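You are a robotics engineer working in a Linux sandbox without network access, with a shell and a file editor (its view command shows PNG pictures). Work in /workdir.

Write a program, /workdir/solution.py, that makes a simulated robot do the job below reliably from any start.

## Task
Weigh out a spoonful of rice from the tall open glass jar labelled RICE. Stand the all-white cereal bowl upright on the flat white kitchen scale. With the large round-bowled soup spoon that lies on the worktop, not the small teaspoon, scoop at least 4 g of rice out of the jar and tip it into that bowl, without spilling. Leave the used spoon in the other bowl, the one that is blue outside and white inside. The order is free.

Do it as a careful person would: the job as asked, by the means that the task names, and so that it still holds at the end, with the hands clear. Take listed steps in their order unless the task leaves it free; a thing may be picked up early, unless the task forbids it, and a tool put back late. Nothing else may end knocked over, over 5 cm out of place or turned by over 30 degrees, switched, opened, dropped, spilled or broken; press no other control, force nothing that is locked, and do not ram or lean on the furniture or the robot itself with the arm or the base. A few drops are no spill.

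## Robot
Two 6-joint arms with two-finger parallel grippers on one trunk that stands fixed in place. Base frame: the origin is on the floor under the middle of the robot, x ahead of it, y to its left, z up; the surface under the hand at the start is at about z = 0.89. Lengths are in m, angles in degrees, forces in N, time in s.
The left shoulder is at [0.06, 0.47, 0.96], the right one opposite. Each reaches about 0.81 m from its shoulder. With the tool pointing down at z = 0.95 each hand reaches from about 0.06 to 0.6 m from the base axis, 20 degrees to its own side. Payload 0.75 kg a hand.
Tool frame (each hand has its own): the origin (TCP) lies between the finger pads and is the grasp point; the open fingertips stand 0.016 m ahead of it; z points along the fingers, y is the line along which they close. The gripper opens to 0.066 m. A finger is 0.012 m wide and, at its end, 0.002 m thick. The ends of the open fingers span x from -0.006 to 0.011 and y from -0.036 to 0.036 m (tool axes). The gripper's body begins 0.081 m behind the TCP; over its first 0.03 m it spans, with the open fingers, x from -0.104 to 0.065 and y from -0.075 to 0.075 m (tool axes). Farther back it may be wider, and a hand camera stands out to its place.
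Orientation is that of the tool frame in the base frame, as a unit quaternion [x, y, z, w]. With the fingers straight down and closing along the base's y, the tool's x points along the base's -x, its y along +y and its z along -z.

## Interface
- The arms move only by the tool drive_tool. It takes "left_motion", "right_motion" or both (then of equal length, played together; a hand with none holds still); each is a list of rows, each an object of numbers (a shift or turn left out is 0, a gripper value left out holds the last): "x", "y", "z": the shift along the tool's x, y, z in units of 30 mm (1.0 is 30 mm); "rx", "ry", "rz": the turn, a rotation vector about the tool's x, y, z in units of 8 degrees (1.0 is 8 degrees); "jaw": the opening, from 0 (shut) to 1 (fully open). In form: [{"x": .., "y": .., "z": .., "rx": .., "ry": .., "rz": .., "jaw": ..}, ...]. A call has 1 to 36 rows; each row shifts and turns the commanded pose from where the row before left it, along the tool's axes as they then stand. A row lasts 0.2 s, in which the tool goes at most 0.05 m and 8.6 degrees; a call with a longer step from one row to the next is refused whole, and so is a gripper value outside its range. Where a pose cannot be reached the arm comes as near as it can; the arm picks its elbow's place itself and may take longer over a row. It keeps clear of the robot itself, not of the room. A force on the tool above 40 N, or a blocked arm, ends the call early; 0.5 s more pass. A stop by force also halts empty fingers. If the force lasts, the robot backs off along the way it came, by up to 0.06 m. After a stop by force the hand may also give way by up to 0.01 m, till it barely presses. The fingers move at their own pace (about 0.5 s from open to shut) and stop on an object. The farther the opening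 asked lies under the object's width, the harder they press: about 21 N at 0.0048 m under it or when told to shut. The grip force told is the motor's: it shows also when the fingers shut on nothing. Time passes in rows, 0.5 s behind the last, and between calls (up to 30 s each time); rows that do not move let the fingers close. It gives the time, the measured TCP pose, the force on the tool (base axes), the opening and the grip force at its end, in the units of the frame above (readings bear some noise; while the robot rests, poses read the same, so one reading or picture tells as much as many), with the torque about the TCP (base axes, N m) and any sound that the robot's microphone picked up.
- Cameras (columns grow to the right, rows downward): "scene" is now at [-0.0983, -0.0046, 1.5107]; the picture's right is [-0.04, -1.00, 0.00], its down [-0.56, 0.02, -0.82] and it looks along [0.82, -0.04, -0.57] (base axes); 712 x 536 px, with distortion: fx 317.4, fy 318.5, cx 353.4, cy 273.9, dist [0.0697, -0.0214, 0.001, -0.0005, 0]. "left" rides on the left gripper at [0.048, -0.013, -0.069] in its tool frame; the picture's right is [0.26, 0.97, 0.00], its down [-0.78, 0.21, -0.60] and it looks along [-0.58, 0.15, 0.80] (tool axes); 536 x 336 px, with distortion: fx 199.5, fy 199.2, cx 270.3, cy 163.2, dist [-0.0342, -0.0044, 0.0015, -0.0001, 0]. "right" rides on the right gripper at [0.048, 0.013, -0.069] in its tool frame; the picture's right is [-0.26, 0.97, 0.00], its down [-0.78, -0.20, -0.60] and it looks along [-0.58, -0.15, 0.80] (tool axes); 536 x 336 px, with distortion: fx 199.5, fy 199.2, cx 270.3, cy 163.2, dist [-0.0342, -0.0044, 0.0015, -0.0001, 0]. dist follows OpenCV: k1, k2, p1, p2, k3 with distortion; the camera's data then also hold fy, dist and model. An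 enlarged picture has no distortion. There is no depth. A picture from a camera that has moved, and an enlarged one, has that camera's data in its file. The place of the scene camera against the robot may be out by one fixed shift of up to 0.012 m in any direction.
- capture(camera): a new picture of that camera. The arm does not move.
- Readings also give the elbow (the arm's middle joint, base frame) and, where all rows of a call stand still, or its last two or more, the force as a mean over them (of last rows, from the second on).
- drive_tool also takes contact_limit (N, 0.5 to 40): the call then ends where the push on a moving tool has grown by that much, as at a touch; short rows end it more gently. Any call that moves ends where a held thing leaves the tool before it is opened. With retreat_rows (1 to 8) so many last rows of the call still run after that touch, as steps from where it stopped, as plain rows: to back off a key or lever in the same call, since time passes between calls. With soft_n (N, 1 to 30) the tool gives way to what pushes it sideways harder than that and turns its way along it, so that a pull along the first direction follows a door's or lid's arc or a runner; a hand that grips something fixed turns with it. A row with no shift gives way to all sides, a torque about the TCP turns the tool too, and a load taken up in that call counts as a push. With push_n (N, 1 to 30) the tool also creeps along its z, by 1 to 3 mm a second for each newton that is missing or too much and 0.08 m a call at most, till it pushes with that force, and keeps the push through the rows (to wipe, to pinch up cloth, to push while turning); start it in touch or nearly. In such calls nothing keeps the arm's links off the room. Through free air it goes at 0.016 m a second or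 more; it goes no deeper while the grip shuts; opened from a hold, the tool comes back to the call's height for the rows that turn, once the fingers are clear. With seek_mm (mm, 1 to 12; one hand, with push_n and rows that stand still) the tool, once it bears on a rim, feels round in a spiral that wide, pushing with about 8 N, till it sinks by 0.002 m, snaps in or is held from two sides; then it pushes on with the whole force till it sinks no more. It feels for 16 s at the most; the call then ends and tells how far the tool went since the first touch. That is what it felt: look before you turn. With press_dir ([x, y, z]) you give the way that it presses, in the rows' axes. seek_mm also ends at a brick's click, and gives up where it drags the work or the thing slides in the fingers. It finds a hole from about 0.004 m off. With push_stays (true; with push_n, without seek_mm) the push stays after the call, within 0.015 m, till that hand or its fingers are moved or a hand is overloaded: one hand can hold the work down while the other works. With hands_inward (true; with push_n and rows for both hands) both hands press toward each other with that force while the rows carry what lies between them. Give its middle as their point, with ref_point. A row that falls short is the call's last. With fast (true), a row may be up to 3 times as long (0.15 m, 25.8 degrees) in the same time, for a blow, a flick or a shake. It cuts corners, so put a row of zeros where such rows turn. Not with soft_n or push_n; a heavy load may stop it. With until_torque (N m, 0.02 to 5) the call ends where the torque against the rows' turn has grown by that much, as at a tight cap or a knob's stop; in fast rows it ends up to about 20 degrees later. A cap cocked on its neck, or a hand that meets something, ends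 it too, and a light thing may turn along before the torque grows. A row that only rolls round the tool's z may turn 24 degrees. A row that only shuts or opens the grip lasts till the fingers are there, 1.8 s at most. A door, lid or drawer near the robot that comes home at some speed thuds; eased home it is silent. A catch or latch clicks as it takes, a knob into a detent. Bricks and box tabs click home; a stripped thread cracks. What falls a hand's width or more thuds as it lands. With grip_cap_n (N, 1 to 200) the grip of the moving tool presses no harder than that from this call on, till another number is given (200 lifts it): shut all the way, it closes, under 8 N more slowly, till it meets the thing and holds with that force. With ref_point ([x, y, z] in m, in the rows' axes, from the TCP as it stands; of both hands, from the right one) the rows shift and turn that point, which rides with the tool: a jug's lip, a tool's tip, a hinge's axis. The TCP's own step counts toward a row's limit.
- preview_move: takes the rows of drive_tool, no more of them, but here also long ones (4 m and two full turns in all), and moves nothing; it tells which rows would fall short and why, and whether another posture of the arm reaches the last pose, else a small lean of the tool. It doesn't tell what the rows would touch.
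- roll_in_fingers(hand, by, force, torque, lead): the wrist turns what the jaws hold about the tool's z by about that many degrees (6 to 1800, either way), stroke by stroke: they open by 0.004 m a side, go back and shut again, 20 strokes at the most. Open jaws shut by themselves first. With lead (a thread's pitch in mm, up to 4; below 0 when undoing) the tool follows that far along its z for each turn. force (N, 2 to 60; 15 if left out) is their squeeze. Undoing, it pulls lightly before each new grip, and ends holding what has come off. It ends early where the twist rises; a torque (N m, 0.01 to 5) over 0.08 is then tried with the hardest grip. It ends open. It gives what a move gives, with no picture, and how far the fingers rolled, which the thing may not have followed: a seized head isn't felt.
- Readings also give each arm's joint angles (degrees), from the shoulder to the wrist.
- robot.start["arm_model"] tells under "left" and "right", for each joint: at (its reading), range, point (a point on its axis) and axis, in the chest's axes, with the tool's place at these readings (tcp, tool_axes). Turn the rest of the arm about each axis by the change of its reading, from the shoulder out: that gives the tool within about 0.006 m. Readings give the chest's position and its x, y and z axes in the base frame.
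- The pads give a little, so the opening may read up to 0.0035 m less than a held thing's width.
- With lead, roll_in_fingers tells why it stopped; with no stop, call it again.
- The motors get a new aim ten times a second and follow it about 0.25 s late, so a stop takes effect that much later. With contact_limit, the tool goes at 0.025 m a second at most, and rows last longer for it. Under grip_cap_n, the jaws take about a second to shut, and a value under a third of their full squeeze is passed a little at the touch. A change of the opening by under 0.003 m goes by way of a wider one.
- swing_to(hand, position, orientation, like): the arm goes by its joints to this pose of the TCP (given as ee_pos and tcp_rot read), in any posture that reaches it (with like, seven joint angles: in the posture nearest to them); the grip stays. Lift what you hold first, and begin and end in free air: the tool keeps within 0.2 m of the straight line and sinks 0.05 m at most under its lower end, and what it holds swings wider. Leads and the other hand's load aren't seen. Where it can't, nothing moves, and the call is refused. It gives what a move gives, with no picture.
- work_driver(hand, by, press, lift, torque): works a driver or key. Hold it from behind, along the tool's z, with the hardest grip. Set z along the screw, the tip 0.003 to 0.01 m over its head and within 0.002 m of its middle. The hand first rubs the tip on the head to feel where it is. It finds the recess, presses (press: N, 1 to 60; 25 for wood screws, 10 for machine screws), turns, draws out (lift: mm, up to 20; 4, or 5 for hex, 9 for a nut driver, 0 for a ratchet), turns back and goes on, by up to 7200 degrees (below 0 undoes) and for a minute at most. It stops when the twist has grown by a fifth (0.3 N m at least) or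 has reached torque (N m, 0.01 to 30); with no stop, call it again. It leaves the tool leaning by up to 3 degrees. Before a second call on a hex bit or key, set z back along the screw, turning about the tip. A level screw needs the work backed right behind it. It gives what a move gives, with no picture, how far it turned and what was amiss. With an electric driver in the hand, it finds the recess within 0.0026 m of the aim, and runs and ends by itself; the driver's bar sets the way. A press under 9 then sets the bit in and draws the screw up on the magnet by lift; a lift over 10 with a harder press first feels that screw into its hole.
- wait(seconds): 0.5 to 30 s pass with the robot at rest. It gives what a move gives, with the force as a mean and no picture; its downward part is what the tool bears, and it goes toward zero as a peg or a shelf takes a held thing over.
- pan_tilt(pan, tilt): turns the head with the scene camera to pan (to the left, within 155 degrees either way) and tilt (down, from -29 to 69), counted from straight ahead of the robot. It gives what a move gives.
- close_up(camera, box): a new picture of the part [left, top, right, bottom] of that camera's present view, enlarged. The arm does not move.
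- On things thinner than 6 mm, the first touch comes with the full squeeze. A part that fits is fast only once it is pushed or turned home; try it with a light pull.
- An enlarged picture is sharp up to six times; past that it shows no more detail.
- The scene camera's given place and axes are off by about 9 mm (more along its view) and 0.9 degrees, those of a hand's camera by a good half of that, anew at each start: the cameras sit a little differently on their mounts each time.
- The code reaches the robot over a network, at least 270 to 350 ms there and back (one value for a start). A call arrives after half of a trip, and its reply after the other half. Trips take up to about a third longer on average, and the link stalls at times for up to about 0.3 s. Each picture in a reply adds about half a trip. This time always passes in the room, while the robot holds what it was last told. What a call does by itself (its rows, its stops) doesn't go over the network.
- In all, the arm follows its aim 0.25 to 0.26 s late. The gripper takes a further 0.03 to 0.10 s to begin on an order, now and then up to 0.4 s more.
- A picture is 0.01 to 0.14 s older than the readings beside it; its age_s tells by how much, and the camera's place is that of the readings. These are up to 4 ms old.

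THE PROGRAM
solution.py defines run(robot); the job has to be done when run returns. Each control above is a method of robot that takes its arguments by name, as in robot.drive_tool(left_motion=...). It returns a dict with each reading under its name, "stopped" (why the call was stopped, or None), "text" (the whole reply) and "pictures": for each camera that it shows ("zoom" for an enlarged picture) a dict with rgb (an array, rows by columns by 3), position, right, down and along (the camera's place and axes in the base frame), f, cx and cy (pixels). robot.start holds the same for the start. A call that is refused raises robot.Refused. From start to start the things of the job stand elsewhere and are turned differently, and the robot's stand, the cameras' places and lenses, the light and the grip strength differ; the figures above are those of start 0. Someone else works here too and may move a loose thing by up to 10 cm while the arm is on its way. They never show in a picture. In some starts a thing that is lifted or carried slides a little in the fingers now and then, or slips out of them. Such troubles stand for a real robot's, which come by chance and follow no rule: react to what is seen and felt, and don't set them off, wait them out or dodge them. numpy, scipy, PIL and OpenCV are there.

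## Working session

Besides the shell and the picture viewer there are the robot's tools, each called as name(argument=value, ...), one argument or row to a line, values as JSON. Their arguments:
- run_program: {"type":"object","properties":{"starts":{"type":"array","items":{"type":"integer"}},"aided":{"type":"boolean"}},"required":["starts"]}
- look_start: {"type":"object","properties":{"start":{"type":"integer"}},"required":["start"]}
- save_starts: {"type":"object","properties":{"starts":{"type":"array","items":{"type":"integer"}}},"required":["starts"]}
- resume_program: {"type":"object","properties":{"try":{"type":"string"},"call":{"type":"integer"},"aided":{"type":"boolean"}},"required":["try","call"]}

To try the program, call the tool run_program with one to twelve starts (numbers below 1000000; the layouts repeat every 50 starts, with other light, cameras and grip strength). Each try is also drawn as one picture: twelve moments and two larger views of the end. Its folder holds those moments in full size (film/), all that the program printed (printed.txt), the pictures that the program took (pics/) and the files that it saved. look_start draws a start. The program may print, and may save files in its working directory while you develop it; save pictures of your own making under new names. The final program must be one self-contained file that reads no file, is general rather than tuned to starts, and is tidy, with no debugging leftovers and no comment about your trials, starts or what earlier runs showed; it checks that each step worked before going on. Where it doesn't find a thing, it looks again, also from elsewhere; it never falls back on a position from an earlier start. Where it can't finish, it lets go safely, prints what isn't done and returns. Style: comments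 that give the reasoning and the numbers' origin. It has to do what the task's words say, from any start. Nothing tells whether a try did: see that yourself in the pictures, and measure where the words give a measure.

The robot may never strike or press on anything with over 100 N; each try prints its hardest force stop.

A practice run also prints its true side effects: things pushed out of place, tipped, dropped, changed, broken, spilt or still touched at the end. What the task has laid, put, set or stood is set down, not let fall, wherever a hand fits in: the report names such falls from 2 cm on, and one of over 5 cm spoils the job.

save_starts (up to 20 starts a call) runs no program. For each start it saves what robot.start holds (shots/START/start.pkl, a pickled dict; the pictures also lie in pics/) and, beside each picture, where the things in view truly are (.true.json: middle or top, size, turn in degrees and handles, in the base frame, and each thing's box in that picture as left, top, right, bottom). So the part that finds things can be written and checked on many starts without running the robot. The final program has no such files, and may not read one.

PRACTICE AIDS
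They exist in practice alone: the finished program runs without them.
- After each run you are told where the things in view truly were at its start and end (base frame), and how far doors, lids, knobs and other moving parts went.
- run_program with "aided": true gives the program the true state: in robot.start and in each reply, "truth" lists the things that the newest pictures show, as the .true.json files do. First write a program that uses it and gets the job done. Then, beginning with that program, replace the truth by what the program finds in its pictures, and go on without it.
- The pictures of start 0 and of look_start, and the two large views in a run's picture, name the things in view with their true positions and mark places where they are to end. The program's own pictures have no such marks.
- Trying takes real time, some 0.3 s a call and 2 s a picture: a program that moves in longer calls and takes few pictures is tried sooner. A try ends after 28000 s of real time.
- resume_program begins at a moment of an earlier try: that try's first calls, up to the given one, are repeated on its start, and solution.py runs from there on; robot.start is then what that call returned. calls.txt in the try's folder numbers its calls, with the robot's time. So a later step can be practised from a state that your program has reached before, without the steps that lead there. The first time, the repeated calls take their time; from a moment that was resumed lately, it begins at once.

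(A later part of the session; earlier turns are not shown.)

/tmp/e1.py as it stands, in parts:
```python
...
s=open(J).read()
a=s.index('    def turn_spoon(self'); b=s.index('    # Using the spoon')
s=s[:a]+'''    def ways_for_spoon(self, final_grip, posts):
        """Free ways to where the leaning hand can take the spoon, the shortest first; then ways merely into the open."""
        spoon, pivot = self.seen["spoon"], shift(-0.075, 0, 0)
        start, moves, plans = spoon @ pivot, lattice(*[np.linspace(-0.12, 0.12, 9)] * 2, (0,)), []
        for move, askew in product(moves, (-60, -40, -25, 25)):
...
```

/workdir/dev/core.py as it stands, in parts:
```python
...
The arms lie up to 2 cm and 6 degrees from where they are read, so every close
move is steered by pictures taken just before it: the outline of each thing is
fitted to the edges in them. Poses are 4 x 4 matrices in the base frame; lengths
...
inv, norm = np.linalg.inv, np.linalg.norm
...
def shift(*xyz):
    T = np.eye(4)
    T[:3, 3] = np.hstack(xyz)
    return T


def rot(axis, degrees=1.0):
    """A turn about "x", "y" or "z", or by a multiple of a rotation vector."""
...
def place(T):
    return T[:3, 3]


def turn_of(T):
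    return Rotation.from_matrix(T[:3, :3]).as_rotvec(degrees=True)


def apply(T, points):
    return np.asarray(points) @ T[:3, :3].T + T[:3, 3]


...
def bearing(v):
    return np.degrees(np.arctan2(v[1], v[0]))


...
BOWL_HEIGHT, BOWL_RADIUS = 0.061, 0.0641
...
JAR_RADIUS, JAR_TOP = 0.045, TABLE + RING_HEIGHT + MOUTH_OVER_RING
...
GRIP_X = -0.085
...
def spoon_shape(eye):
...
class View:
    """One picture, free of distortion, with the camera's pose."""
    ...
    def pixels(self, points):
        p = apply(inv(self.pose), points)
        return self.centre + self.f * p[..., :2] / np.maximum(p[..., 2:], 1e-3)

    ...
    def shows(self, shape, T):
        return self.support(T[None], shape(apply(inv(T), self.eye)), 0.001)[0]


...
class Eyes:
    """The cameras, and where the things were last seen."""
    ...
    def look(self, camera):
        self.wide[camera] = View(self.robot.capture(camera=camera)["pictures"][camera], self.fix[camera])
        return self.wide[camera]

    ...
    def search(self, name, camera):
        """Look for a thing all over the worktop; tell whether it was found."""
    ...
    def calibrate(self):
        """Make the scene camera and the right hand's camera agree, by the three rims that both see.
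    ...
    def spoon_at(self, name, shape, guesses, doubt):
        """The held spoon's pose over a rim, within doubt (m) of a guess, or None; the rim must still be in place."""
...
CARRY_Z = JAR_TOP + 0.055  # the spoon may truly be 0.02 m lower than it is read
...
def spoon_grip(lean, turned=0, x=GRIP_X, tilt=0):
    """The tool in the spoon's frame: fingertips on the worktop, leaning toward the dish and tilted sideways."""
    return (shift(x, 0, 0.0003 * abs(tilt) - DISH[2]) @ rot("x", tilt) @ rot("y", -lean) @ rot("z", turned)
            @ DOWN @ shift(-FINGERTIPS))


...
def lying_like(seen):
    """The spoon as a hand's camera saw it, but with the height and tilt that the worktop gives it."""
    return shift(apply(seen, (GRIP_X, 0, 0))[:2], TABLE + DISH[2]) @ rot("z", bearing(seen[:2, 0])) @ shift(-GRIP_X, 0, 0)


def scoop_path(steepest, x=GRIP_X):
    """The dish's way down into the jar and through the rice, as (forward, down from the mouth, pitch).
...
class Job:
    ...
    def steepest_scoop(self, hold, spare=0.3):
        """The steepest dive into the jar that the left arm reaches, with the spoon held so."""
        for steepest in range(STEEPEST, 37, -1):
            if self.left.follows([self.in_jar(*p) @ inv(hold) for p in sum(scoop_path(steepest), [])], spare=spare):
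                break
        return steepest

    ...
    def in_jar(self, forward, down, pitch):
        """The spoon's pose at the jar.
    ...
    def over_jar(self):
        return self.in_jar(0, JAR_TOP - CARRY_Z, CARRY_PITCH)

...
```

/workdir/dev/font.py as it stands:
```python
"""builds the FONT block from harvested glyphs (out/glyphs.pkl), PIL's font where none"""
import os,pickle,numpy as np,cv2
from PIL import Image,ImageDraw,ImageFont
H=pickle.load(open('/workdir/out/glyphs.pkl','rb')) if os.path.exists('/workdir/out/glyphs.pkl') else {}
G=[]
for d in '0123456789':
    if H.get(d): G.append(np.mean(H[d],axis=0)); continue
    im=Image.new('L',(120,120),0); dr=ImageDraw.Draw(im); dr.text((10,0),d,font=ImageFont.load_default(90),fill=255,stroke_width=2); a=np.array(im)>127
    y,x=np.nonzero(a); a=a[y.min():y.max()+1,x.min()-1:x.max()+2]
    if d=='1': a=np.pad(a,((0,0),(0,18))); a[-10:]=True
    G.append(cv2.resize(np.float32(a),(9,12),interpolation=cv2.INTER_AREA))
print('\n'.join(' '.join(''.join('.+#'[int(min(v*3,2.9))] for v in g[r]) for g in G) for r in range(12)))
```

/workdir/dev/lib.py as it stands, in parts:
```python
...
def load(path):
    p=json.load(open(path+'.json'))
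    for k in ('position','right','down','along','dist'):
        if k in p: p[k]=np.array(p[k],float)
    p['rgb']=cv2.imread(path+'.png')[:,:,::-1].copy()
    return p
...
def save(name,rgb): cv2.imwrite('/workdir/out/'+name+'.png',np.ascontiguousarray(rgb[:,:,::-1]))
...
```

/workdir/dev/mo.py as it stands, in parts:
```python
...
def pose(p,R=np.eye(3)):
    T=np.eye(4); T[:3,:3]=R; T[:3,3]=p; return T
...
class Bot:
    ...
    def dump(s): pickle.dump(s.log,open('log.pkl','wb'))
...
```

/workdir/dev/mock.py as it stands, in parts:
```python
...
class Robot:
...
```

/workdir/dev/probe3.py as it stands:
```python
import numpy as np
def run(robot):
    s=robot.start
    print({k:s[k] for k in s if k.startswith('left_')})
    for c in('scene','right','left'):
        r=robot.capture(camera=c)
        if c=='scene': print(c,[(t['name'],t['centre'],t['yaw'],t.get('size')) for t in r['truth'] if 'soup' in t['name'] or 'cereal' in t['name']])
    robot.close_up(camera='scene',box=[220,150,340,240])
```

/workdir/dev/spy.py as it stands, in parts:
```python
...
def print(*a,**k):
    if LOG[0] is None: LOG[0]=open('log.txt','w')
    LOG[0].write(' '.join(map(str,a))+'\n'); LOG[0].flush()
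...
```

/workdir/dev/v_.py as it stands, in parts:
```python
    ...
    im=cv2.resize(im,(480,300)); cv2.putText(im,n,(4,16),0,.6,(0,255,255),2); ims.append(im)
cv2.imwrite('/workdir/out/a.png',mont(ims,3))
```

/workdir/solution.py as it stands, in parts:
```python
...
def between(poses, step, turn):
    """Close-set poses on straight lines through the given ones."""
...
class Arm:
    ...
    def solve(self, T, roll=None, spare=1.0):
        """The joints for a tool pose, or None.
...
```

View /workdir/runs/060_start3400/film.png

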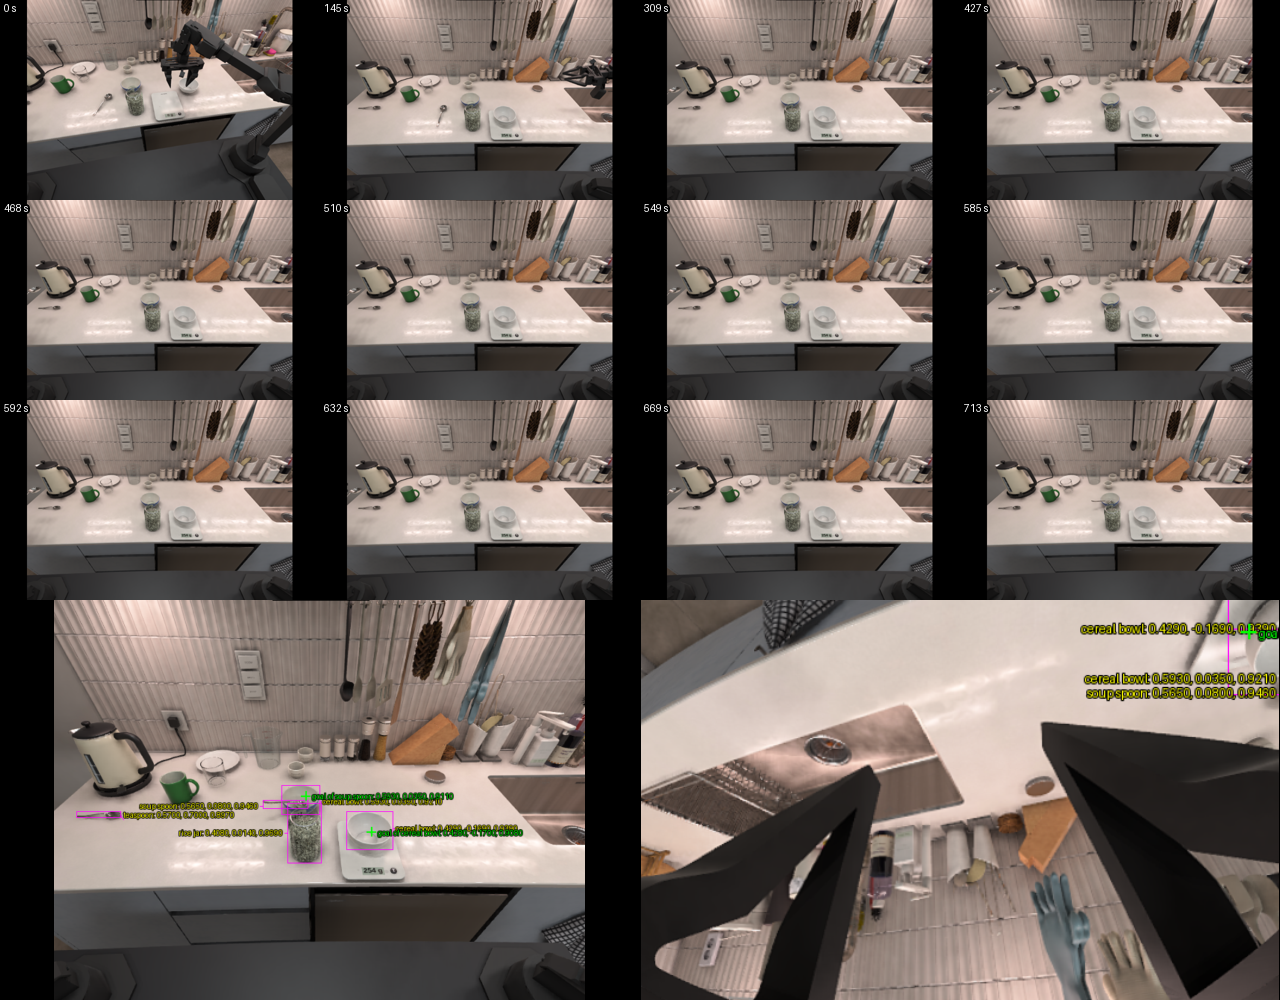

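```bash
cd /workdir/dev; cat > rp.py <<'E'
"""offline replay of saved pictures"""
import sys,glob,json
import numpy as np
from PIL import Image
import core
from core import *
np.set_printoptions(precision=1,suppress=True,linewidth=200)
class Tape:
    def __init__(s,run):
        s.fs=sorted(glob.glob(f'/workdir/runs/{run}/pics/*.png')); s.i=0
    def seek(s,n): s.i=[int(f.split('/')[-1][:3]) for f in s.fs].index(n)
    def nxt(s,kind):
        f=s.fs[s.i]; s.i+=1; assert f.endswith(kind+'.png'),(f,kind)
        p=json.load(open(f[:-3]+'json')); p['rgb']=np.array(Image.open(f).convert('RGB')); return {'pictures':{kind:p}}
    def capture(s,camera): return s.nxt(camera)
    def close_up(s,camera,box): return s.nxt('zoom')
    def pan_tilt(s,**k): pass
real=core.fit; LAST=[]
def fit(views,shape,guess,spread,**kw):
    r=real(views,shape,guess,spread,**kw); LAST.append((views,shape,guess,r))
    if VERB[0]: print(shape.__name__,' '.join('%.2f'%x[0] for x in r[:4]),place(r[0][1])*1000,[round(float(v.shows(shape,r[0][1])),2) for v in views])
    return r
VERB=[1]
core.fit=fit
def draw(k,name='/workdir/out/a.png',n=1):
    views,shape,guess,r=LAST[k]; ims=[]
    for v in views:
        im=v.rgb.copy()
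        for T,c in [(guess,(255,255,0))]+[(x[1],c) for x,c in zip(r[:n],((0,255,0),(255,0,0),(0,128,255)))]:
            for u in v.pixels(apply(T,shape(apply(inv(T),v.eye))[:,:3])): cv2.circle(im,tuple(int(a) for a in u),1,c,-1)
        ims.append(im)
    W=Image.new('RGB',(sum(i.shape[1] for i in ims),max(i.shape[0] for i in ims))); x=0
    for i in ims: W.paste(Image.fromarray(i),(x,0)); x+=i.shape[1]
    W.save(name)
E
cat > rp1.py <<'E'
from rp import *
t=Tape('060_start3431'); e=Eyes(t); t.seek(132)
for n in("scale","jar","blue bowl","white bowl"):
    e.look('scene'); e.search(n,'scene')
e.seen['white bowl']=shift(0,0,BOWL_HEIGHT)@e.seen['scale']
t.seek(144); e.calibrate()
print({k:place(v)*1000 for k,v in e.seen.items()})
b=e.seen['blue bowl']; b=shift(place(b))@rot('z',bearing(place(b)-(0.06,0.47,0.96)))
g=b@shift(0.009,0,0.05)@rot('y',36)
for k in range(3):
    t.seek(208); T=e.spoon_at('blue bowl',held_spoon_shape,[g],0.035)
    print('rel',apply(inv(b),place(T))*1000,turn_of(inv(g)@T))
draw(-1,n=2)
E
python3 rp1.py
```

```text
scale_shape 0.51 0.38 0.33 0.28 [374.4  -9.6 908. ] [0.43]
scale_shape 0.85 0.85 0.85 0.84 [382.2  -9.8 892.6] [0.85]
jar_shape 0.73 0.36 0.34 0.31 [ 353.   192.6 1032.5] [0.59]
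jar_shape 0.81 0.81 0.81 0.81 [ 344.5  186.7 1043.4] [0.81]
bowl_shape 0.65 0.62 0.31 0.27 [407.9   5.1 951. ] [0.65]
bowl_shape 0.82 0.82 0.82 0.82 [578.3 205.8 954. ] [0.82]
bowl_shape 0.66 0.62 0.30 0.27 [407.9   4.7 951. ] [0.66]
bowl_shape 0.89 0.89 0.89 0.89 [394.8   3.1 964.9] [0.89]
ring_shape 0.91 0.91 0.90 0.90 [ 349.3  188.9 1037.6] [0.91]
bowl_shape 0.87 0.86 0.86 0.86 [396.2   3.4 963.4] [0.87]
bowl_shape 0.81 0.81 0.81 0.81 [578.  205.6 954.4] [0.81]
ring_shape 0.88 0.88 0.88 0.88 [ 329.5  180.1 1046. ] [0.88]
bowl_shape 0.75 0.75 0.75 0.75 [380.7  -2.  978.9] [0.75]
bowl_shape 0.67 0.67 0.67 0.67 [560.2 206.8 975.6] [0.66]
{'scale': array([382.2,  -9.8, 908. ]), 'jar': array([ 353.3,  181.9, 1032.5]), 'blue bowl': array([583.1, 196.8, 951. ]), 'white bowl': array([392. ,  -5.9, 969. ])}
bowl_shape 0.69 [583.8 197.2 951. ] [0.73, 0.65]
held_spoon_shape 0.57 0.56 0.56 0.55 [586.9 196.8 992.4] [0.57, 0.56]
rel [ 3.4  1.8 41.4] [ 7.4 11.5 12.5]
bowl_shape 0.69 [583.7 197.1 951. ] [0.73, 0.64]
held_spoon_shape 0.56 0.56 0.55 0.52 [587.4 193.6 990.7] [0.45, 0.68]
rel [ 5.3 -0.9 39.7] [ 1.7  5.8 -0. ]
bowl_shape 0.69 [583.7 197.2 951. ] [0.74, 0.64]
held_spoon_shape 0.57 0.56 0.56 0.56 [587.2 196.7 992.1] [0.57, 0.56]
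rel [ 3.7  1.8 41.1] [ 6.6 11.5 12.7]
```

View /workdir/out/a.png

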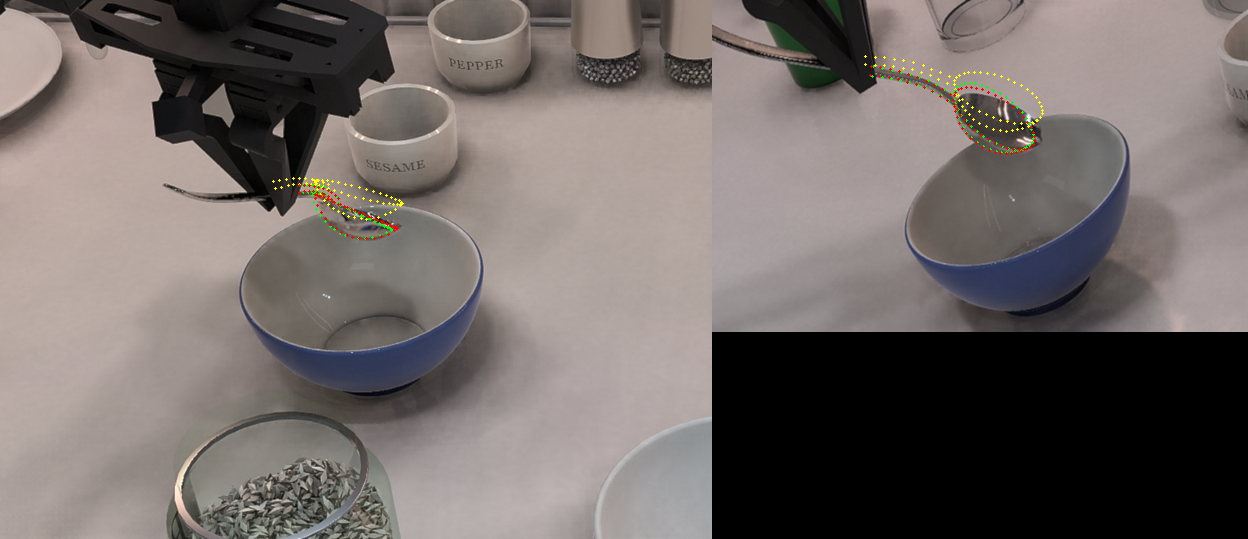

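```bash
cd /workdir/dev; nproc; cat > bb1.py <<'E'
import glob,pickle,os,sys
import numpy as np, cv2
from multiprocessing import Pool
import core
from core import *
np.set_printoptions(precision=1,suppress=True,linewidth=200)
def tail_shape(eye):
    e=spoon_shape(eye); return e[np.abs(e[:,0]-GRIP_X-0.0)>0.013]
def one(f):
    d=pickle.load(open(f,'rb')); run=f.split('/fits')[0]
    views=[]
    for p in d['pics']:
        p=dict(p); p['rgb']=cv2.imread(run+'/'+p['rgb'])[:,:,::-1]; v=View(p,np.eye(4)); v.pose=p['pose']; v.eye=place(v.pose); views.append(v)
    G=d['true']; out=[]
    for sh in(held_spoon_shape,spoon_shape):
        s,T=fit(views,sh,d['guess'],0.035*np.array([1,1,1,900,400,400]),tries=40000)[0]
        out.append(np.r_[s*100,turn_of(inv(G)@T) if G is not None else turn_of(inv(d['guess'])@T)])
    return run[-13:],G is not None,out
fs=[]
for f in sorted(glob.glob('/workdir/runs/0[2-5]*/fits/*.pkl')):
    d=pickle.load(open(f,'rb'))
    if d['shape']=='held_spoon_shape' and 'lay_spoon_in_blue_bowl' in d['who'] and d['true'] is not None: fs.append(f)
print(len(fs)); fs=fs[-90:]
cv2.setNumThreads(1)
with Pool(4) as p: R=p.map(one,fs)
pickle.dump(R,open('/workdir/out/bb1.pkl','wb'))
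a=np.array([r[2] for r in R])
print('rms',np.sqrt((a**2).mean(0)),'max',np.abs(a).max(0),'minsup',a[:,:,0].min(0))
for r in R:
    if np.abs(np.array(r[2])[:,2:]).max()>5 or np.array(r[2])[:,0].min()<47: print(r[0],*r[2])
E
(OMP_NUM_THREADS=1 timeout 900 python3 bb1.py > /workdir/out/bb1.txt 2>&1 &)
cd /workdir; sed -i 's/box=\[220,150,340,240\]/box=[220,215,340,305]/' dev/probe3.py; cp dev/probe3.py solution.py
```

```text
2
```

resume_program(
  try="060_start3431",
  call=186,
  aided=true,
)

```text
start 3431: the program ran to its end; ended at 322 s after 4 calls; force stops 0; side effects: bowl was pushed out of place; bowl is still touched; cutlery tray soup spoon8 is still touched; picture: runs/062_start3431/film.png
truly, at the start (base frame, m): cereal bowl middle [0.395, -0.429, 0.921], turned -147.0 degrees; kitchen scale pan top [0.378, -0.02, 0.908], turned -90.0 degrees; soup spoon middle [0.387, 0.371, 0.899], turned -38.0 degrees; rice jar middle [0.346, 0.181, 0.969], turned -148.0 degrees; cereal bowl middle [0.576, 0.198, 0.921], turned 103.0 degrees; kitchen scale tare button middle [0.274, -0.075, 0.909], slid to -0.0 (shut 0.0, open 0.002); kitchen scale middle [0.36, -0.02, 0.899], turned -90.0 degrees
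truly, at the end (base frame, m): cereal bowl middle [0.386, -0.007, 0.939], turned -97.0 degrees; kitchen scale pan top [0.378, -0.02, 0.908], turned -90.0 degrees; soup spoon middle [0.548, 0.249, 0.93], turned -26.0 degrees; rice jar middle [0.346, 0.181, 0.969], turned -148.0 degrees; cereal bowl middle [0.594, 0.21, 0.932], turned 116.0 degrees; sesame pinch pot middle [0.76, 0.21, 0.913], turned -90.0 degrees; cutlery drawer middle [0.501, 0.378, 0.75], slid to 0.0 (shut 0.0, open 0.42); tumbler middle [0.71, 0.52, 0.936], turned -90.0 degrees; measuring jug middle [0.85, 0.35, 0.962], turned 90.0 degrees; kitchen scale middle [0.36, -0.02, 0.899], turned -90.0 degrees; pepper pinch pot middle [0.88, 0.175, 0.913], turned -90.0 degrees; kitchen scale tare button middle [0.274, -0.075, 0.909], slid to -0.0 (shut 0.0, open 0.002); mug middle [0.61, 0.602, 0.937], turned -90.0 degrees; cotton glove middle [0.735, -0.284, 1.342]; wooden spatula middle [0.745, -0.145, 1.285], turned -38.0 degrees; rock salt jar middle [0.883, 0.088, 0.938], turned -90.0 degrees
truly, parts that move: kitchen scale tare button slides from 0 (shut) to 2 (open) mm: -0 at the start, -0 to -0 on the way, -0 at the end; cutlery drawer slides from 0 (shut) to 420 (open) mm: 0 at the start, 0 to 0 on the way, 0 at the end
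{'left_ee_pos': [0.5403, 0.2509, 0.945], 'left_tcp_rot': [0.246, 0.96, -0.055, 0.119], 'left_ft_force': [3.4, -1.5, 8.2], 'left_ft_torque': [-0.02, 0.3, -0.1], 'left_finger_gap': 0.0071, 'left_finger_force': 28.9, 'left_joint angles': [23.0, 26.0, 0.0, 76.6, 4.6, 63.0, -7.3], 'left_elbow': [0.2314, 0.397, 1.2036]}
scene [('cereal bowl', [0.386, -0.007, 0.939], -97.0, [0.13, 0.128, 0.062]), ('soup spoon', [0.548, 0.248, 0.931], -26.0, [0.177, 0.045, 0.018]), ('cereal bowl', [0.594, 0.209, 0.932], 116.0, [0.13, 0.128, 0.062])]
```

```bash
cd /workdir; cp dev/core.py solution.py; cat out/bb1.txt; python3 - <<'E'
from PIL import Image
import glob
fs=sorted(glob.glob('runs/062_start3431/pics/*.png'))[-3:]
W=Image.new('RGB',(1260,690))
im=Image.open(fs[2]); W.paste(im,(0,0))
W.paste(Image.open(fs[0]),(720,0)); W.paste(Image.open(fs[1]),(720,345))
W.save('out/a.png')
E
```

```text
107
rms [[69.6  6.5  2.1  2.9]
 [61.2  6.6  1.7  1.4]] max [[87.9 21.6  7.9  9.4]
 [76.9 22.9  8.   6.5]] minsup [43.  35.2]
/029_start113 [64.9  0.2 -3.2 -5.8] [61.3  0.6  0.9  2.4]
037_start1026 [67.2  4.3  2.1  6.1] [61.8  4.7  0.2  0.6]
/037_start109 [67.4  9.6 -1.8 -5.2] [59.4  9.3  0.1 -1. ]
/037_start189 [65.6 -0.5 -1.9  5.5] [63.1 -1.7 -0.5  0.4]
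/038_start201 [64.6 -7.7  1.6  9.4] [60.  -3.2 -0.3 -0.1]
/038_start242 [43.  10.8 -7.9  7.9] [35.2 13.  -8.  -2.9]
/046_start414 [62.8  4.8  0.2  6.6] [58.8  0.8 -1.  -0.7]
/047_start417 [56.  -1.9 -1.9 -5.5] [53.2 -0.9 -1.7 -6.5]
/047_start427 [61.6 -1.  -3.5 -5.7] [55.  -1.8 -1.3 -0.3]
/047_start429 [47.6 12.9 -6.9  3. ] [35.8 12.5 -7.  -0.1]
```

View /workdir/out/a.png

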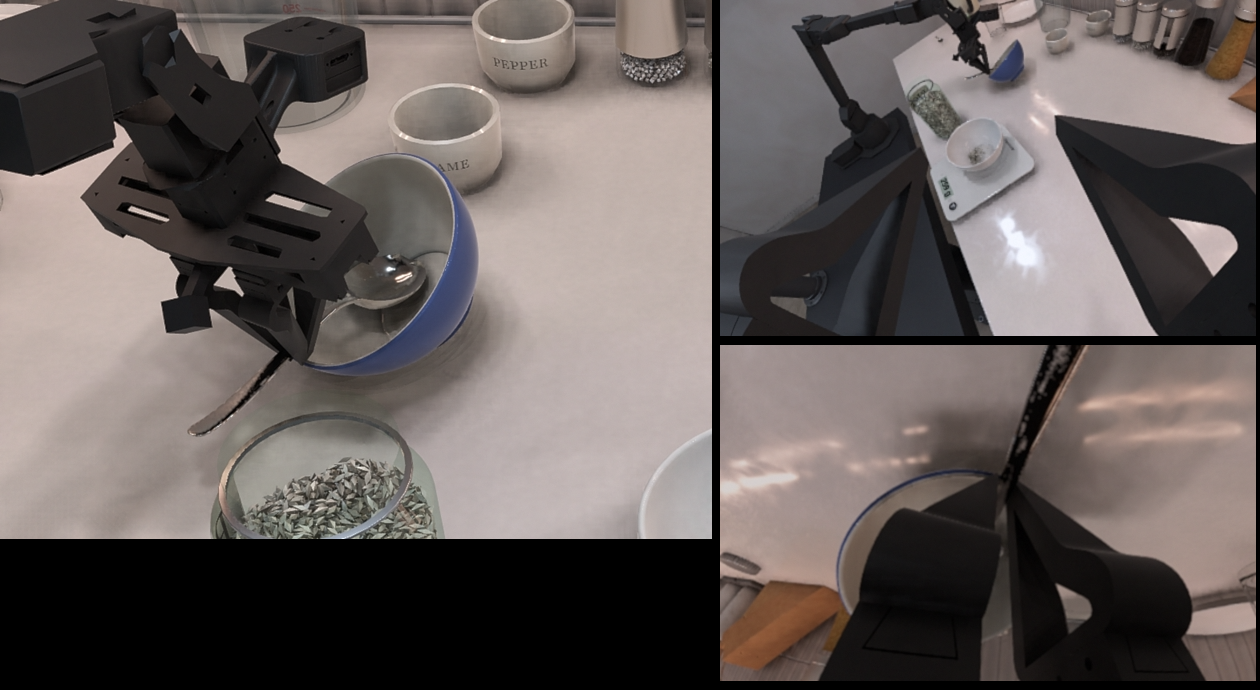

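```bash
cd /workdir/dev; sed -n 1,200p mock.py; cat > rp2.py <<'E'
from rp import *
import pickle
t=Tape('060_start3400'); 
class R: pass
r=t; r.start=pickle.load(open(sorted(glob.glob('/workdir/shots/*/start.pkl'))[0],'rb'))
j=Job(r); e=j.eyes; t.seek(149); VERB[0]=0
for n in("scale","jar","blue bowl","white bowl"):
    e.look('scene'); e.search(n,'scene')
e.seen['white bowl']=shift(0,0,BOWL_HEIGHT)@e.seen['scale']
t.seek(161); e.calibrate(); VERB[0]=1
print({k:place(v)*1000 for k,v in e.seen.items()})
print([ (l,j.steepest_scoop(inv(spoon_grip(l)),spare=1),j.steepest_scoop(inv(spoon_grip(l)))) for l in (46,52,40,34)])
g=j.over_jar()
for n in (142,171):
    t.seek(n); T=e.spoon_at('jar',held_spoon_shape,[g],0.035)
    print('rel',place(inv(g)@T)*1000,turn_of(inv(g)@T))
    if n==142:
        hold=inv(g@spoon_grip(52))@T; pickle.dump((hold,dict(e.seen)),open('/workdir/out/h3400.pkl','wb'))
        for h in (inv(spoon_grip(52)),hold):
          print('steepest',j.steepest_scoop(h))
          for p in [(0,JAR_TOP-CARRY_Z,8),(-0.003,-0.032,35)]+sum(scoop_path(50),[]):
            X=j.in_jar(*p)@inv(h); print(round(p[2]),round(norm(apply(X,(0,0,-.2))-j.left.shoulder)*1000),end=' | ')
          print()
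E
python3 rp2.py
```

```text
"""kinematic mock: checks planning logic for all layouts"""
import os,sys,pickle,json,time,traceback
import core
from core import *
from feas import layout
np.set_printoptions(precision=4,suppress=True,linewidth=200)
class Robot:
    class Refused(Exception): pass
    def __init__(s,n,jit=None):
        s.start=pickle.load(open(f'/workdir/shots/{n}/start.pkl','rb')); L=layout(n)
        s.T={'white bowl':shift(L['W'][:2],.951),'blue bowl':shift(L['B'][:2],.951),'jar':shift(L['jar'][:2],1.0325),'scale':shift(L['pan']),'spoon':shift(L['sp'][:2],.9035)@rot('z',L['yaw'])@shift(.064,0,0)}
        if jit is not None: jit(s.T)
        s.mug=(L['pan'][0]+.232,L['pan'][1]+.64)
        s.arm={h:Arm(s,h) for h in('left','right')}; s.held={}; s.gap=dict(left=.066,right=.066); s.t=0; s.calls=0; s.pinches=0; s.minc=1; s.maxroll=0
    def reply(s):
        r={'stopped':None}; s.calls+=1
        for h,a in s.arm.items():
            r[h+'_ee_pos']=place(a.pose);r[h+'_tcp_rot']=Rotation.from_matrix(a.pose[:3,:3]).as_quat();r[h+'_finger_gap']=s.gap[h];r[h+'_finger_force']=25;r[h+'_joint angles']=np.insert(a.joints*a.signs,2,0)
        return r
    def setp(s,h,T,q):
        a=s.arm[h]; a.pose=T;a.joints=q
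        if h in s.held: s.T[s.held[h][0]]=T@s.held[h][1]
        s.minc=min(s.minc,a.clearance([T],[(*s.T['jar'][:2,3],.045,1.048),(*s.mug,.04,.985)]) if apart(T@shift(0,0,0),s.T['jar'])>.125 else 1)
    def swing_to(s,hand,position,orientation,like):
        a=s.arm[hand]; q=np.delete(like,2)*a.signs
        for p in np.linspace(a.joints,q,10): s.setp(hand,a.tool_at(p),p)
        s.t+=2.5; return s.reply()
    def pan_tilt(s,**k): return s.reply()
    def drive_tool(s,push_n=None,press_dir=None,**k):
        (key,rows),=k.items(); h=key[:-7]; a=s.arm[h]; assert 1<=len(rows)<=36
        for r in rows:
            d=np.array([r[c] for c in 'xyz'])*.03; w=np.array([r[c] for c in('rx','ry','rz')])*8
            assert norm(d)<=.05 and norm(w)<=8.6,(d,w)
            T=a.pose@shift(d)@rot(w); q=a.solve(T,a.joints[3],0); q=a.solve(T,None,0) if q is None else q; assert q is not None
            s.maxroll=max(s.maxroll,abs(q[3]-a.joints[3])); s.minp=min(getattr(s,'minp',99),abs(q[4])); s.setp(h,T,q)
            if 'jaw' in r:
                n='spoon' if h=='left' else 'white bowl'
                if r['jaw']==0: s.gap[h]=.0076; s.pinches+=(h not in s.held); s.held.setdefault(h,(n,inv(T)@s.T[n]))
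                else: s.gap[h]=.066*r['jaw']; s.held.pop(h,None)
        if push_n:
            dz=apply(a.pose,(.008,0,.016))[2]-.89 if h=='left' else s.T['white bowl'][2,3]-.969
            T=shift(0,0,-min(dz,.02))@a.pose; s.setp(h,T,a.solve(T,a.joints[3],0))
        s.t+=.2*len(rows)+1; return s.reply()
class MEyes(Eyes):
    def look(s,c):
        class V: eye=np.array([-.1,0,1.5])
        s.wide[c]=V; return V
    def search(s,name,camera):
        T=s.robot.T[name]; eye=np.array([-.1,0,1.5]); ray=place(T)-eye; z=TABLE+KINDS[name].height
        s.seen[name]=shift(eye+ray*(z-eye[2])/ray[2])@rot('z',bearing(T[:2,0])); return True
    def move_camera(s,*a): pass
    def clutter(s): return np.array([(*s.robot.mug,.05,.99)])
    def calibrate(s): s.calibrated=True
    def spoon_at(s,name,guess,spread,*a): return s.robot.T['spoon']
    def roll_between_fingers(s,g): return float(os.environ.get('ROLL',0))
    def sees_spoon_near(s,g): return True
    def read_scale(s,*a): s.n=getattr(s,'n',-1)+1; return 254+6*s.n
core.Eyes=MEyes
Job.steer=lambda s,arm,shape,thing,*a,**k: thing
core.fit=lambda v,sh,g,*a,**k:[(.9,g)]
def one(n,jit=None):
    r=Robot(n,jit); j=Job(r); t=time.time(); info=[]
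    bp=j.best_path; j.best_path=lambda *a,**k:(info.append(bp(*a,**k)),info[-1])[1]
    sp=core.scoop_path; sc=j.scoop; j.scoop=lambda:(sc(),info.append(j.steepest_scoop(j.hold)))
    pp=j.pinch_spoon; j.pinch_spoon=lambda g,p,**k:(info.append(('lean',round(np.degrees(np.arcsin(g[0,2]))),round(g[1,1],2),round(apply(g,FINGERTIPS)[0],3))),pp(g,p,**k))
    sq=j.square_grip
    def square(p):
        sq(p); info.append('tilt %.0f'%roll_of(j.left.pose)); r.T['spoon']=j.left.pose@j.hold; r.held['left']=('spoon',j.hold)
    j.square_grip=square
    try: j.carry_on(); res='ok' if j.carry_on() else 'again'
    except Setback as e: res='FAIL '+str(e)+' '+str([f.name for f in traceback.extract_tb(e.__traceback__)][2:])
    print(n,res,'pinches',r.pinches-1,info,'t',int(r.t),'calls',r.calls,'minc',round(r.minc,3),'roll/row',int(r.maxroll),'minp',int(r.minp),'cpu',round(time.time()-t),flush=True)
if __name__=='__main__':
    for n in (map(int,sys.argv[1:]) if sys.argv[1:] else range(50)): one(n)
{'scale': array([ 407.6, -148.7,  908. ]), 'jar': array([ 401. ,   26.1, 1032.5]), 'blue bowl': array([586.4,  49.2, 951. ]), 'white bowl': array([ 424.4, -157.6,  969. ])}
[(46, 49, 52), (52, 53, 53), (40, 39, 47), (34, 38, 38)]
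ring_shape 0.87 [ 401.1   26.2 1032.5] [0.93, 0.82]
held_spoon_shape 0.84 0.83 0.77 0.76 [ 409.3   22.  1113.8] [0.91, 0.76]
rel [ 4.6  6.8 11.6] [-1.1 -3.5 -9.1]
steepest 53
8 467 | 35 570 | 40 561 | 50 579 | 50 574 | 50 574 | 50 580 | 44 565 | 38 553 | 33 536 | 27 512 | 20 487 | 12 469 | 
steepest 53
8 454 | 35 558 | 40 544 | 50 553 | 50 548 | 50 549 | 50 555 | 44 544 | 38 538 | 33 524 | 27 500 | 20 474 | 12 455 | 
ring_shape 0.86 [ 400.9   25.5 1032.5] [0.91, 0.82]
held_spoon_shape 0.84 0.84 0.84 0.81 [ 400.5   25.8 1094.1] [0.88, 0.8]
rel [ 1.4 -0.6 -8.8] [ 0.9  1.3 -9.8]
```

```bash
cd /workdir/dev; cat >> rp2.py <<'E'
    if 1:
        hold=inv(g@spoon_grip(52))@T if n==142 else hold@inv(g)@T
        roll=None
        for X in between([T,j.in_jar(-0.003,-0.032,35)],0.02,4):
            q=j.left.solve(X@inv(hold),roll,spare=0); print(q); roll=None if q is None else q[3]
E
python3 rp2.py | tail -32; cd /workdir; cp dev/probe3.py solution.py
```

```text
{'scale': array([ 407.6, -148.7,  908. ]), 'jar': array([ 401. ,   26.1, 1032.5]), 'blue bowl': array([586.4,  49.2, 951. ]), 'white bowl': array([ 424.4, -157.6,  969. ])}
[(46, 49, 52), (52, 53, 53), (40, 39, 47), (34, 38, 38)]
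ring_shape 0.87 [ 401.1   26.2 1032.5] [0.93, 0.82]
held_spoon_shape 0.84 0.83 0.77 0.76 [ 409.3   22.  1113.8] [0.91, 0.76]
rel [ 4.6  6.8 11.6] [-1.1 -3.5 -9.1]
steepest 53
8 467 | 35 570 | 40 561 | 50 579 | 50 574 | 50 574 | 50 580 | 44 565 | 38 553 | 33 536 | 27 512 | 20 487 | 12 469 | 
steepest 53
8 454 | 35 558 | 40 544 | 50 553 | 50 548 | 50 549 | 50 555 | 44 544 | 38 538 | 33 524 | 27 500 | 20 474 | 12 455 | 
[-38.6  -0.7  90.4 -29.3  55.9  44.7]
[-40.3   0.1  87.3 -23.6  59.3  39.2]
[-42.1   1.3  83.9 -18.6  63.1  34.4]
[-43.8   2.7  80.3 -14.   67.3  30.1]
[-45.6   4.6  76.4 -10.   71.8  26.4]
[-47.3   6.7  72.1  -6.4  76.6  23.2]
[-49.    9.2  67.6  -3.2  81.7  20.6]
[-50.6  12.   62.5  -0.3  87.1  18.3]
[-52.2  15.3  57.    2.3  92.7  16.5]
ring_shape 0.86 [ 400.9   25.5 1032.5] [0.91, 0.82]
held_spoon_shape 0.84 0.84 0.84 0.81 [ 400.5   25.8 1094.1] [0.88, 0.8]
rel [ 1.4 -0.6 -8.8] [ 0.9  1.3 -9.8]
[-46.1  -4.4  94.2 -13.5  51.3  25.1]
[-48.   -2.8  90.3  -8.4  56.1  19.9]
[-49.8  -0.9  86.   -4.1  61.2  15.7]
[-51.5   1.3  81.5  -0.4  66.6  12.3]
[-53.2   3.9  76.5   2.7  72.2   9.6]
[-54.7   6.9  71.2   5.4  78.    7.4]
[-56.1  10.3  65.4   7.8  84.1   5.7]
[-57.5  14.1  58.9  10.   90.4   4.5]
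```

resume_program(
  try="060_start3400",
  call=120,
  aided=true,
)

```text
start 3400: the program ran to its end; ended at 209 s after 4 calls; force stops 0; side effects: cutlery tray soup spoon8 is still touched; picture: runs/063_start3400/film.png
truly, at the start (base frame, m): cereal bowl middle [0.524, -0.337, 0.921], turned 4.0 degrees; kitchen scale pan top [0.428, -0.17, 0.908], turned -90.0 degrees; soup spoon middle [0.484, 0.216, 0.899], turned -28.0 degrees; rice jar middle [0.408, 0.014, 0.969], turned 141.0 degrees; cereal bowl middle [0.593, 0.035, 0.921], turned 71.0 degrees; kitchen scale tare button middle [0.324, -0.225, 0.909], slid to -0.0 (shut 0.0, open 0.002); kitchen scale middle [0.41, -0.17, 0.899], turned -90.0 degrees; mug middle [0.66, 0.452, 0.937], turned -90.0 degrees; teaspoon middle [0.57, 0.7, 0.897], turned -90.0 degrees
truly, at the end (base frame, m): cereal bowl middle [0.429, -0.169, 0.939], turned 23.0 degrees; kitchen scale pan top [0.428, -0.17, 0.908], turned -90.0 degrees; soup spoon middle [0.405, 0.08, 1.138], turned -85.0 degrees; rice jar middle [0.408, 0.014, 0.969], turned 141.0 degrees; cereal bowl middle [0.593, 0.035, 0.921], turned 71.0 degrees; kitchen scale tare button middle [0.324, -0.225, 0.909], slid to -0.0 (shut 0.0, open 0.002); kitchen scale middle [0.41, -0.17, 0.899], turned -90.0 degrees; cotton glove middle [0.785, -0.434, 1.342]; rubber glove middle [0.79, -0.549, 1.285]; wooden spatula middle [0.795, -0.295, 1.285], turned -38.0 degrees; palm scrubber middle [0.786, -0.332, 1.36], turned -150.0 degrees; palm scrubber middle [0.804, -0.363, 1.352], turned -150.0 degrees; rubber glove middle [0.812, -0.536, 1.285]; cotton glove middle [0.817, -0.43, 1.342]; wide turner middle [0.796, -0.244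, 1.32], turned -38.0 degrees; cotton glove loop middle [0.794, -0.432, 1.447], turned -91.0 degrees
truly, parts that move: kitchen scale tare button slides from 0 (shut) to 2 (open) mm: -0 at the start, -0 to -0 on the way, -0 at the end; cutlery drawer slides from 0 (shut) to 420 (open) mm: 0 at the start, 0 to 0 on the way, 0 at the end; cloth drawer slides from 0 (shut) to 420 (open) mm: 0 at the start, 0 to 0 on the way, 0 at the end
{'left_ee_pos': [0.4008, 0.1, 1.1426], 'left_tcp_rot': [0.635, 0.702, -0.22, 0.237], 'left_ft_force': [-11.6, 8.4, -12.2], 'left_ft_torque': [-0.18, -0.16, 0.12], 'left_finger_gap': 0.0078, 'left_finger_force': 32.8, 'left_joint angles': [37.0, 11.7, 0.0, 67.0, 27.9, 75.8, -48.1], 'left_elbow': [0.1537, 0.3968, 1.2414]}
scene [('cereal bowl', [0.429, -0.169, 0.939], 23.0, [0.13, 0.128, 0.062]), ('soup spoon', [0.405, 0.08, 1.137], -85.0, [0.177, 0.045, 0.018]), ('cereal bowl', [0.593, 0.035, 0.921], 71.0, [0.13, 0.128, 0.062])]
```

```bash
cd /workdir; cp dev/core.py solution.py
```

```text
(no output)
```

```bash
cd /workdir/dev; cat > fz.py <<'E'
"""fuzz the whole run loop with camera offsets and hold errors"""
import sys,time,builtins,collections
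import mock
from mock import *
from multiprocessing import Pool
def trial(k):
    n=k%50; g=np.random.default_rng(k)
    off=shift(g.normal(0,.011,2),0)
    def jit(T):
        for x in T: T[x]=off@T[x]
    r=Robot(n,jit); msgs=[]
    arm_err=(g.normal(0,3,3),g.normal(0,.006,3))
    class J(Job0):
        def square_grip(j,p):
            Job0.square_grip(j,p); r.fresh=True
        def see_hold(j,*a):
            if getattr(r,'fresh',0):
                r.fresh=False; f=shift(GRIP_X,0,0)
                h=shift(arm_err[1])@inv(j.grip)@f@rot(arm_err[0]+g.normal(0,1,3)*(4,2,2))@shift(g.normal(0,.005),0,0)@inv(f)
                r.held['left']=('spoon',h); r.T['spoon']=j.left.pose@h
            return Job0.see_hold(j,*a)
        def put_spoon_down(j):
            r.held['left']=('spoon',inv(j.grip)); Job0.put_spoon_down(j); r.T['spoon']=lying_like(r.T['spoon'])
        def carry_on(j):
            try: return Job0.carry_on(j)
            except Setback as e:
                msgs.append('/'.join(f.name for f in traceback.extract_tb(e.__traceback__)[2:])+': '+str(e)[:30]); raise
    core.Job=J; core.print=lambda s:msgs.append(s) if s.startswith('Not') else None
    try: core.run(r)
    except Exception as e: msgs.append('CRASH '+repr(e)+'/'.join(f.name for f in traceback.extract_tb(e.__traceback__)[2:]))
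    return k,msgs
Job0=core.Job
if __name__=='__main__':
    ks=eval(sys.argv[1]); bad=0
    with Pool(2) as p:
        for k,m in p.imap(trial,ks):
            c=collections.Counter(m); fail=any(x.startswith(('Not','CRASH')) for x in m); bad+=fail
            if fail or any('askew' not in x for x in m): print(k,k%50,dict(c),flush=True)
    print('failed',bad,'of',len(ks))
E
time OMP_NUM_THREADS=1 timeout 500 python3 fz.py "range(200)" 2>&1 | cut -c1-260 | tail -40
```

```text
50 0 {"weigh_out_rice/scoop/reach/glide: a move is out of the left arm'": 14, 'Not done: only 0 g of rice are in the white bowl.': 1}
failed 1 of 200
real	0m34.254s
user	1m6.498s
sys	0m0.270s
```

```bash
cd /workdir/dev; cat > bb2.py <<'E'
import glob,pickle,numpy as np
np.set_printoptions(precision=1,suppress=True,linewidth=200)
D=[]
for f in sorted(glob.glob('/workdir/runs/0[2-5]*/log.pkl')):
    L=[l for l in pickle.load(open(f,'rb')) if 'lay_spoon_in_blue_bowl' in l['who'] and l['name']=='drive_tool']
    i=[k for k,l in enumerate(L) if 'reach' in l['who']]
    if not i or i[0]<2: continue
    a,b=L[i[0]-1],L[i[-1]]
    D.append(np.r_[1000*(np.array(b['r']['left_ee_pos'])-a['r']['left_ee_pos']),len(i),a['r']['left_ft_force'][2]])
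D=np.array(D); print(len(D)); print(np.percentile(D,[0,5,25,50,75,95,100],axis=0))
E
python3 bb2.py; cat lint.py | head -30; cat build.sh
```

```text
54
[[-5.9 -6.3 -6.9  1.   1.2]
 [-0.4 -4.4 -3.3  1.   2. ]
 [ 1.  -2.6 -1.   2.   3.2]
 [ 2.2 -0.6  1.   3.   4.7]
 [ 3.7  1.1  6.2  3.   5.9]
 [ 5.8  4.5 10.3  3.   6.8]
 [ 7.5  5.5 12.6  3.   9.4]]
import ast,re,collections
s=open('/workdir/dev/core.py').read(); t=ast.parse(s)
print('long',[(i+1,len(l)) for i,l in enumerate(s.split('\n')) if len(l)>122])
words=collections.Counter(re.findall(r'[A-Za-z_]\w*',s))
for n in ast.walk(t):
    if isinstance(n,(ast.FunctionDef,ast.ClassDef)) and words[n.name]<2: print('unused def',n.name)
    if isinstance(n,ast.FunctionDef):
        st={x.id for x in ast.walk(n) if isinstance(x,ast.Name) and isinstance(x.ctx,ast.Store)}|{a.arg for a in n.args.args}
        ld={x.id for x in ast.walk(n) if isinstance(x,ast.Name) and isinstance(x.ctx,ast.Load)}
        if st-ld-{'_','self'}: print('unused in',n.name,st-ld-{'_','self'})
ld={x.id for x in ast.walk(t) if isinstance(x,ast.Name) and isinstance(x.ctx,ast.Load)}
for n in t.body:
    if isinstance(n,ast.Assign):
        for x in ast.walk(n):
            if isinstance(x,ast.Name) and isinstance(x.ctx,ast.Store) and x.id not in ld: print('unused global',x.id)
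    if isinstance(n,(ast.Import,ast.ImportFrom)):
        for a in n.names:
            if (a.asname or a.name) not in ld: print('unused import',a.name)
al={x.attr for x in ast.walk(t) if isinstance(x,ast.Attribute) and isinstance(x.ctx,ast.Load)}
print('attr never read',{x.attr for x in ast.walk(t) if isinstance(x,ast.Attribute) and isinstance(x.ctx,ast.Store)}-al)
print('blank runs',[s[:m.start()].count('\n') for m in re.finditer(r'\n{4,}',s)], 'trailing',sum(l!=l.rstrip() for l in s.split('\n')))
print([l for l in s.split('\n') if re.search(r'trial|start \d|earlier run|debug|truth|open\(',l)])
cd /workdir/dev; python3 font.py > font.txt; cat src/*.py | sed -e '/@@FONT@@/{r font.txt' -e 'd}' > core.py
```

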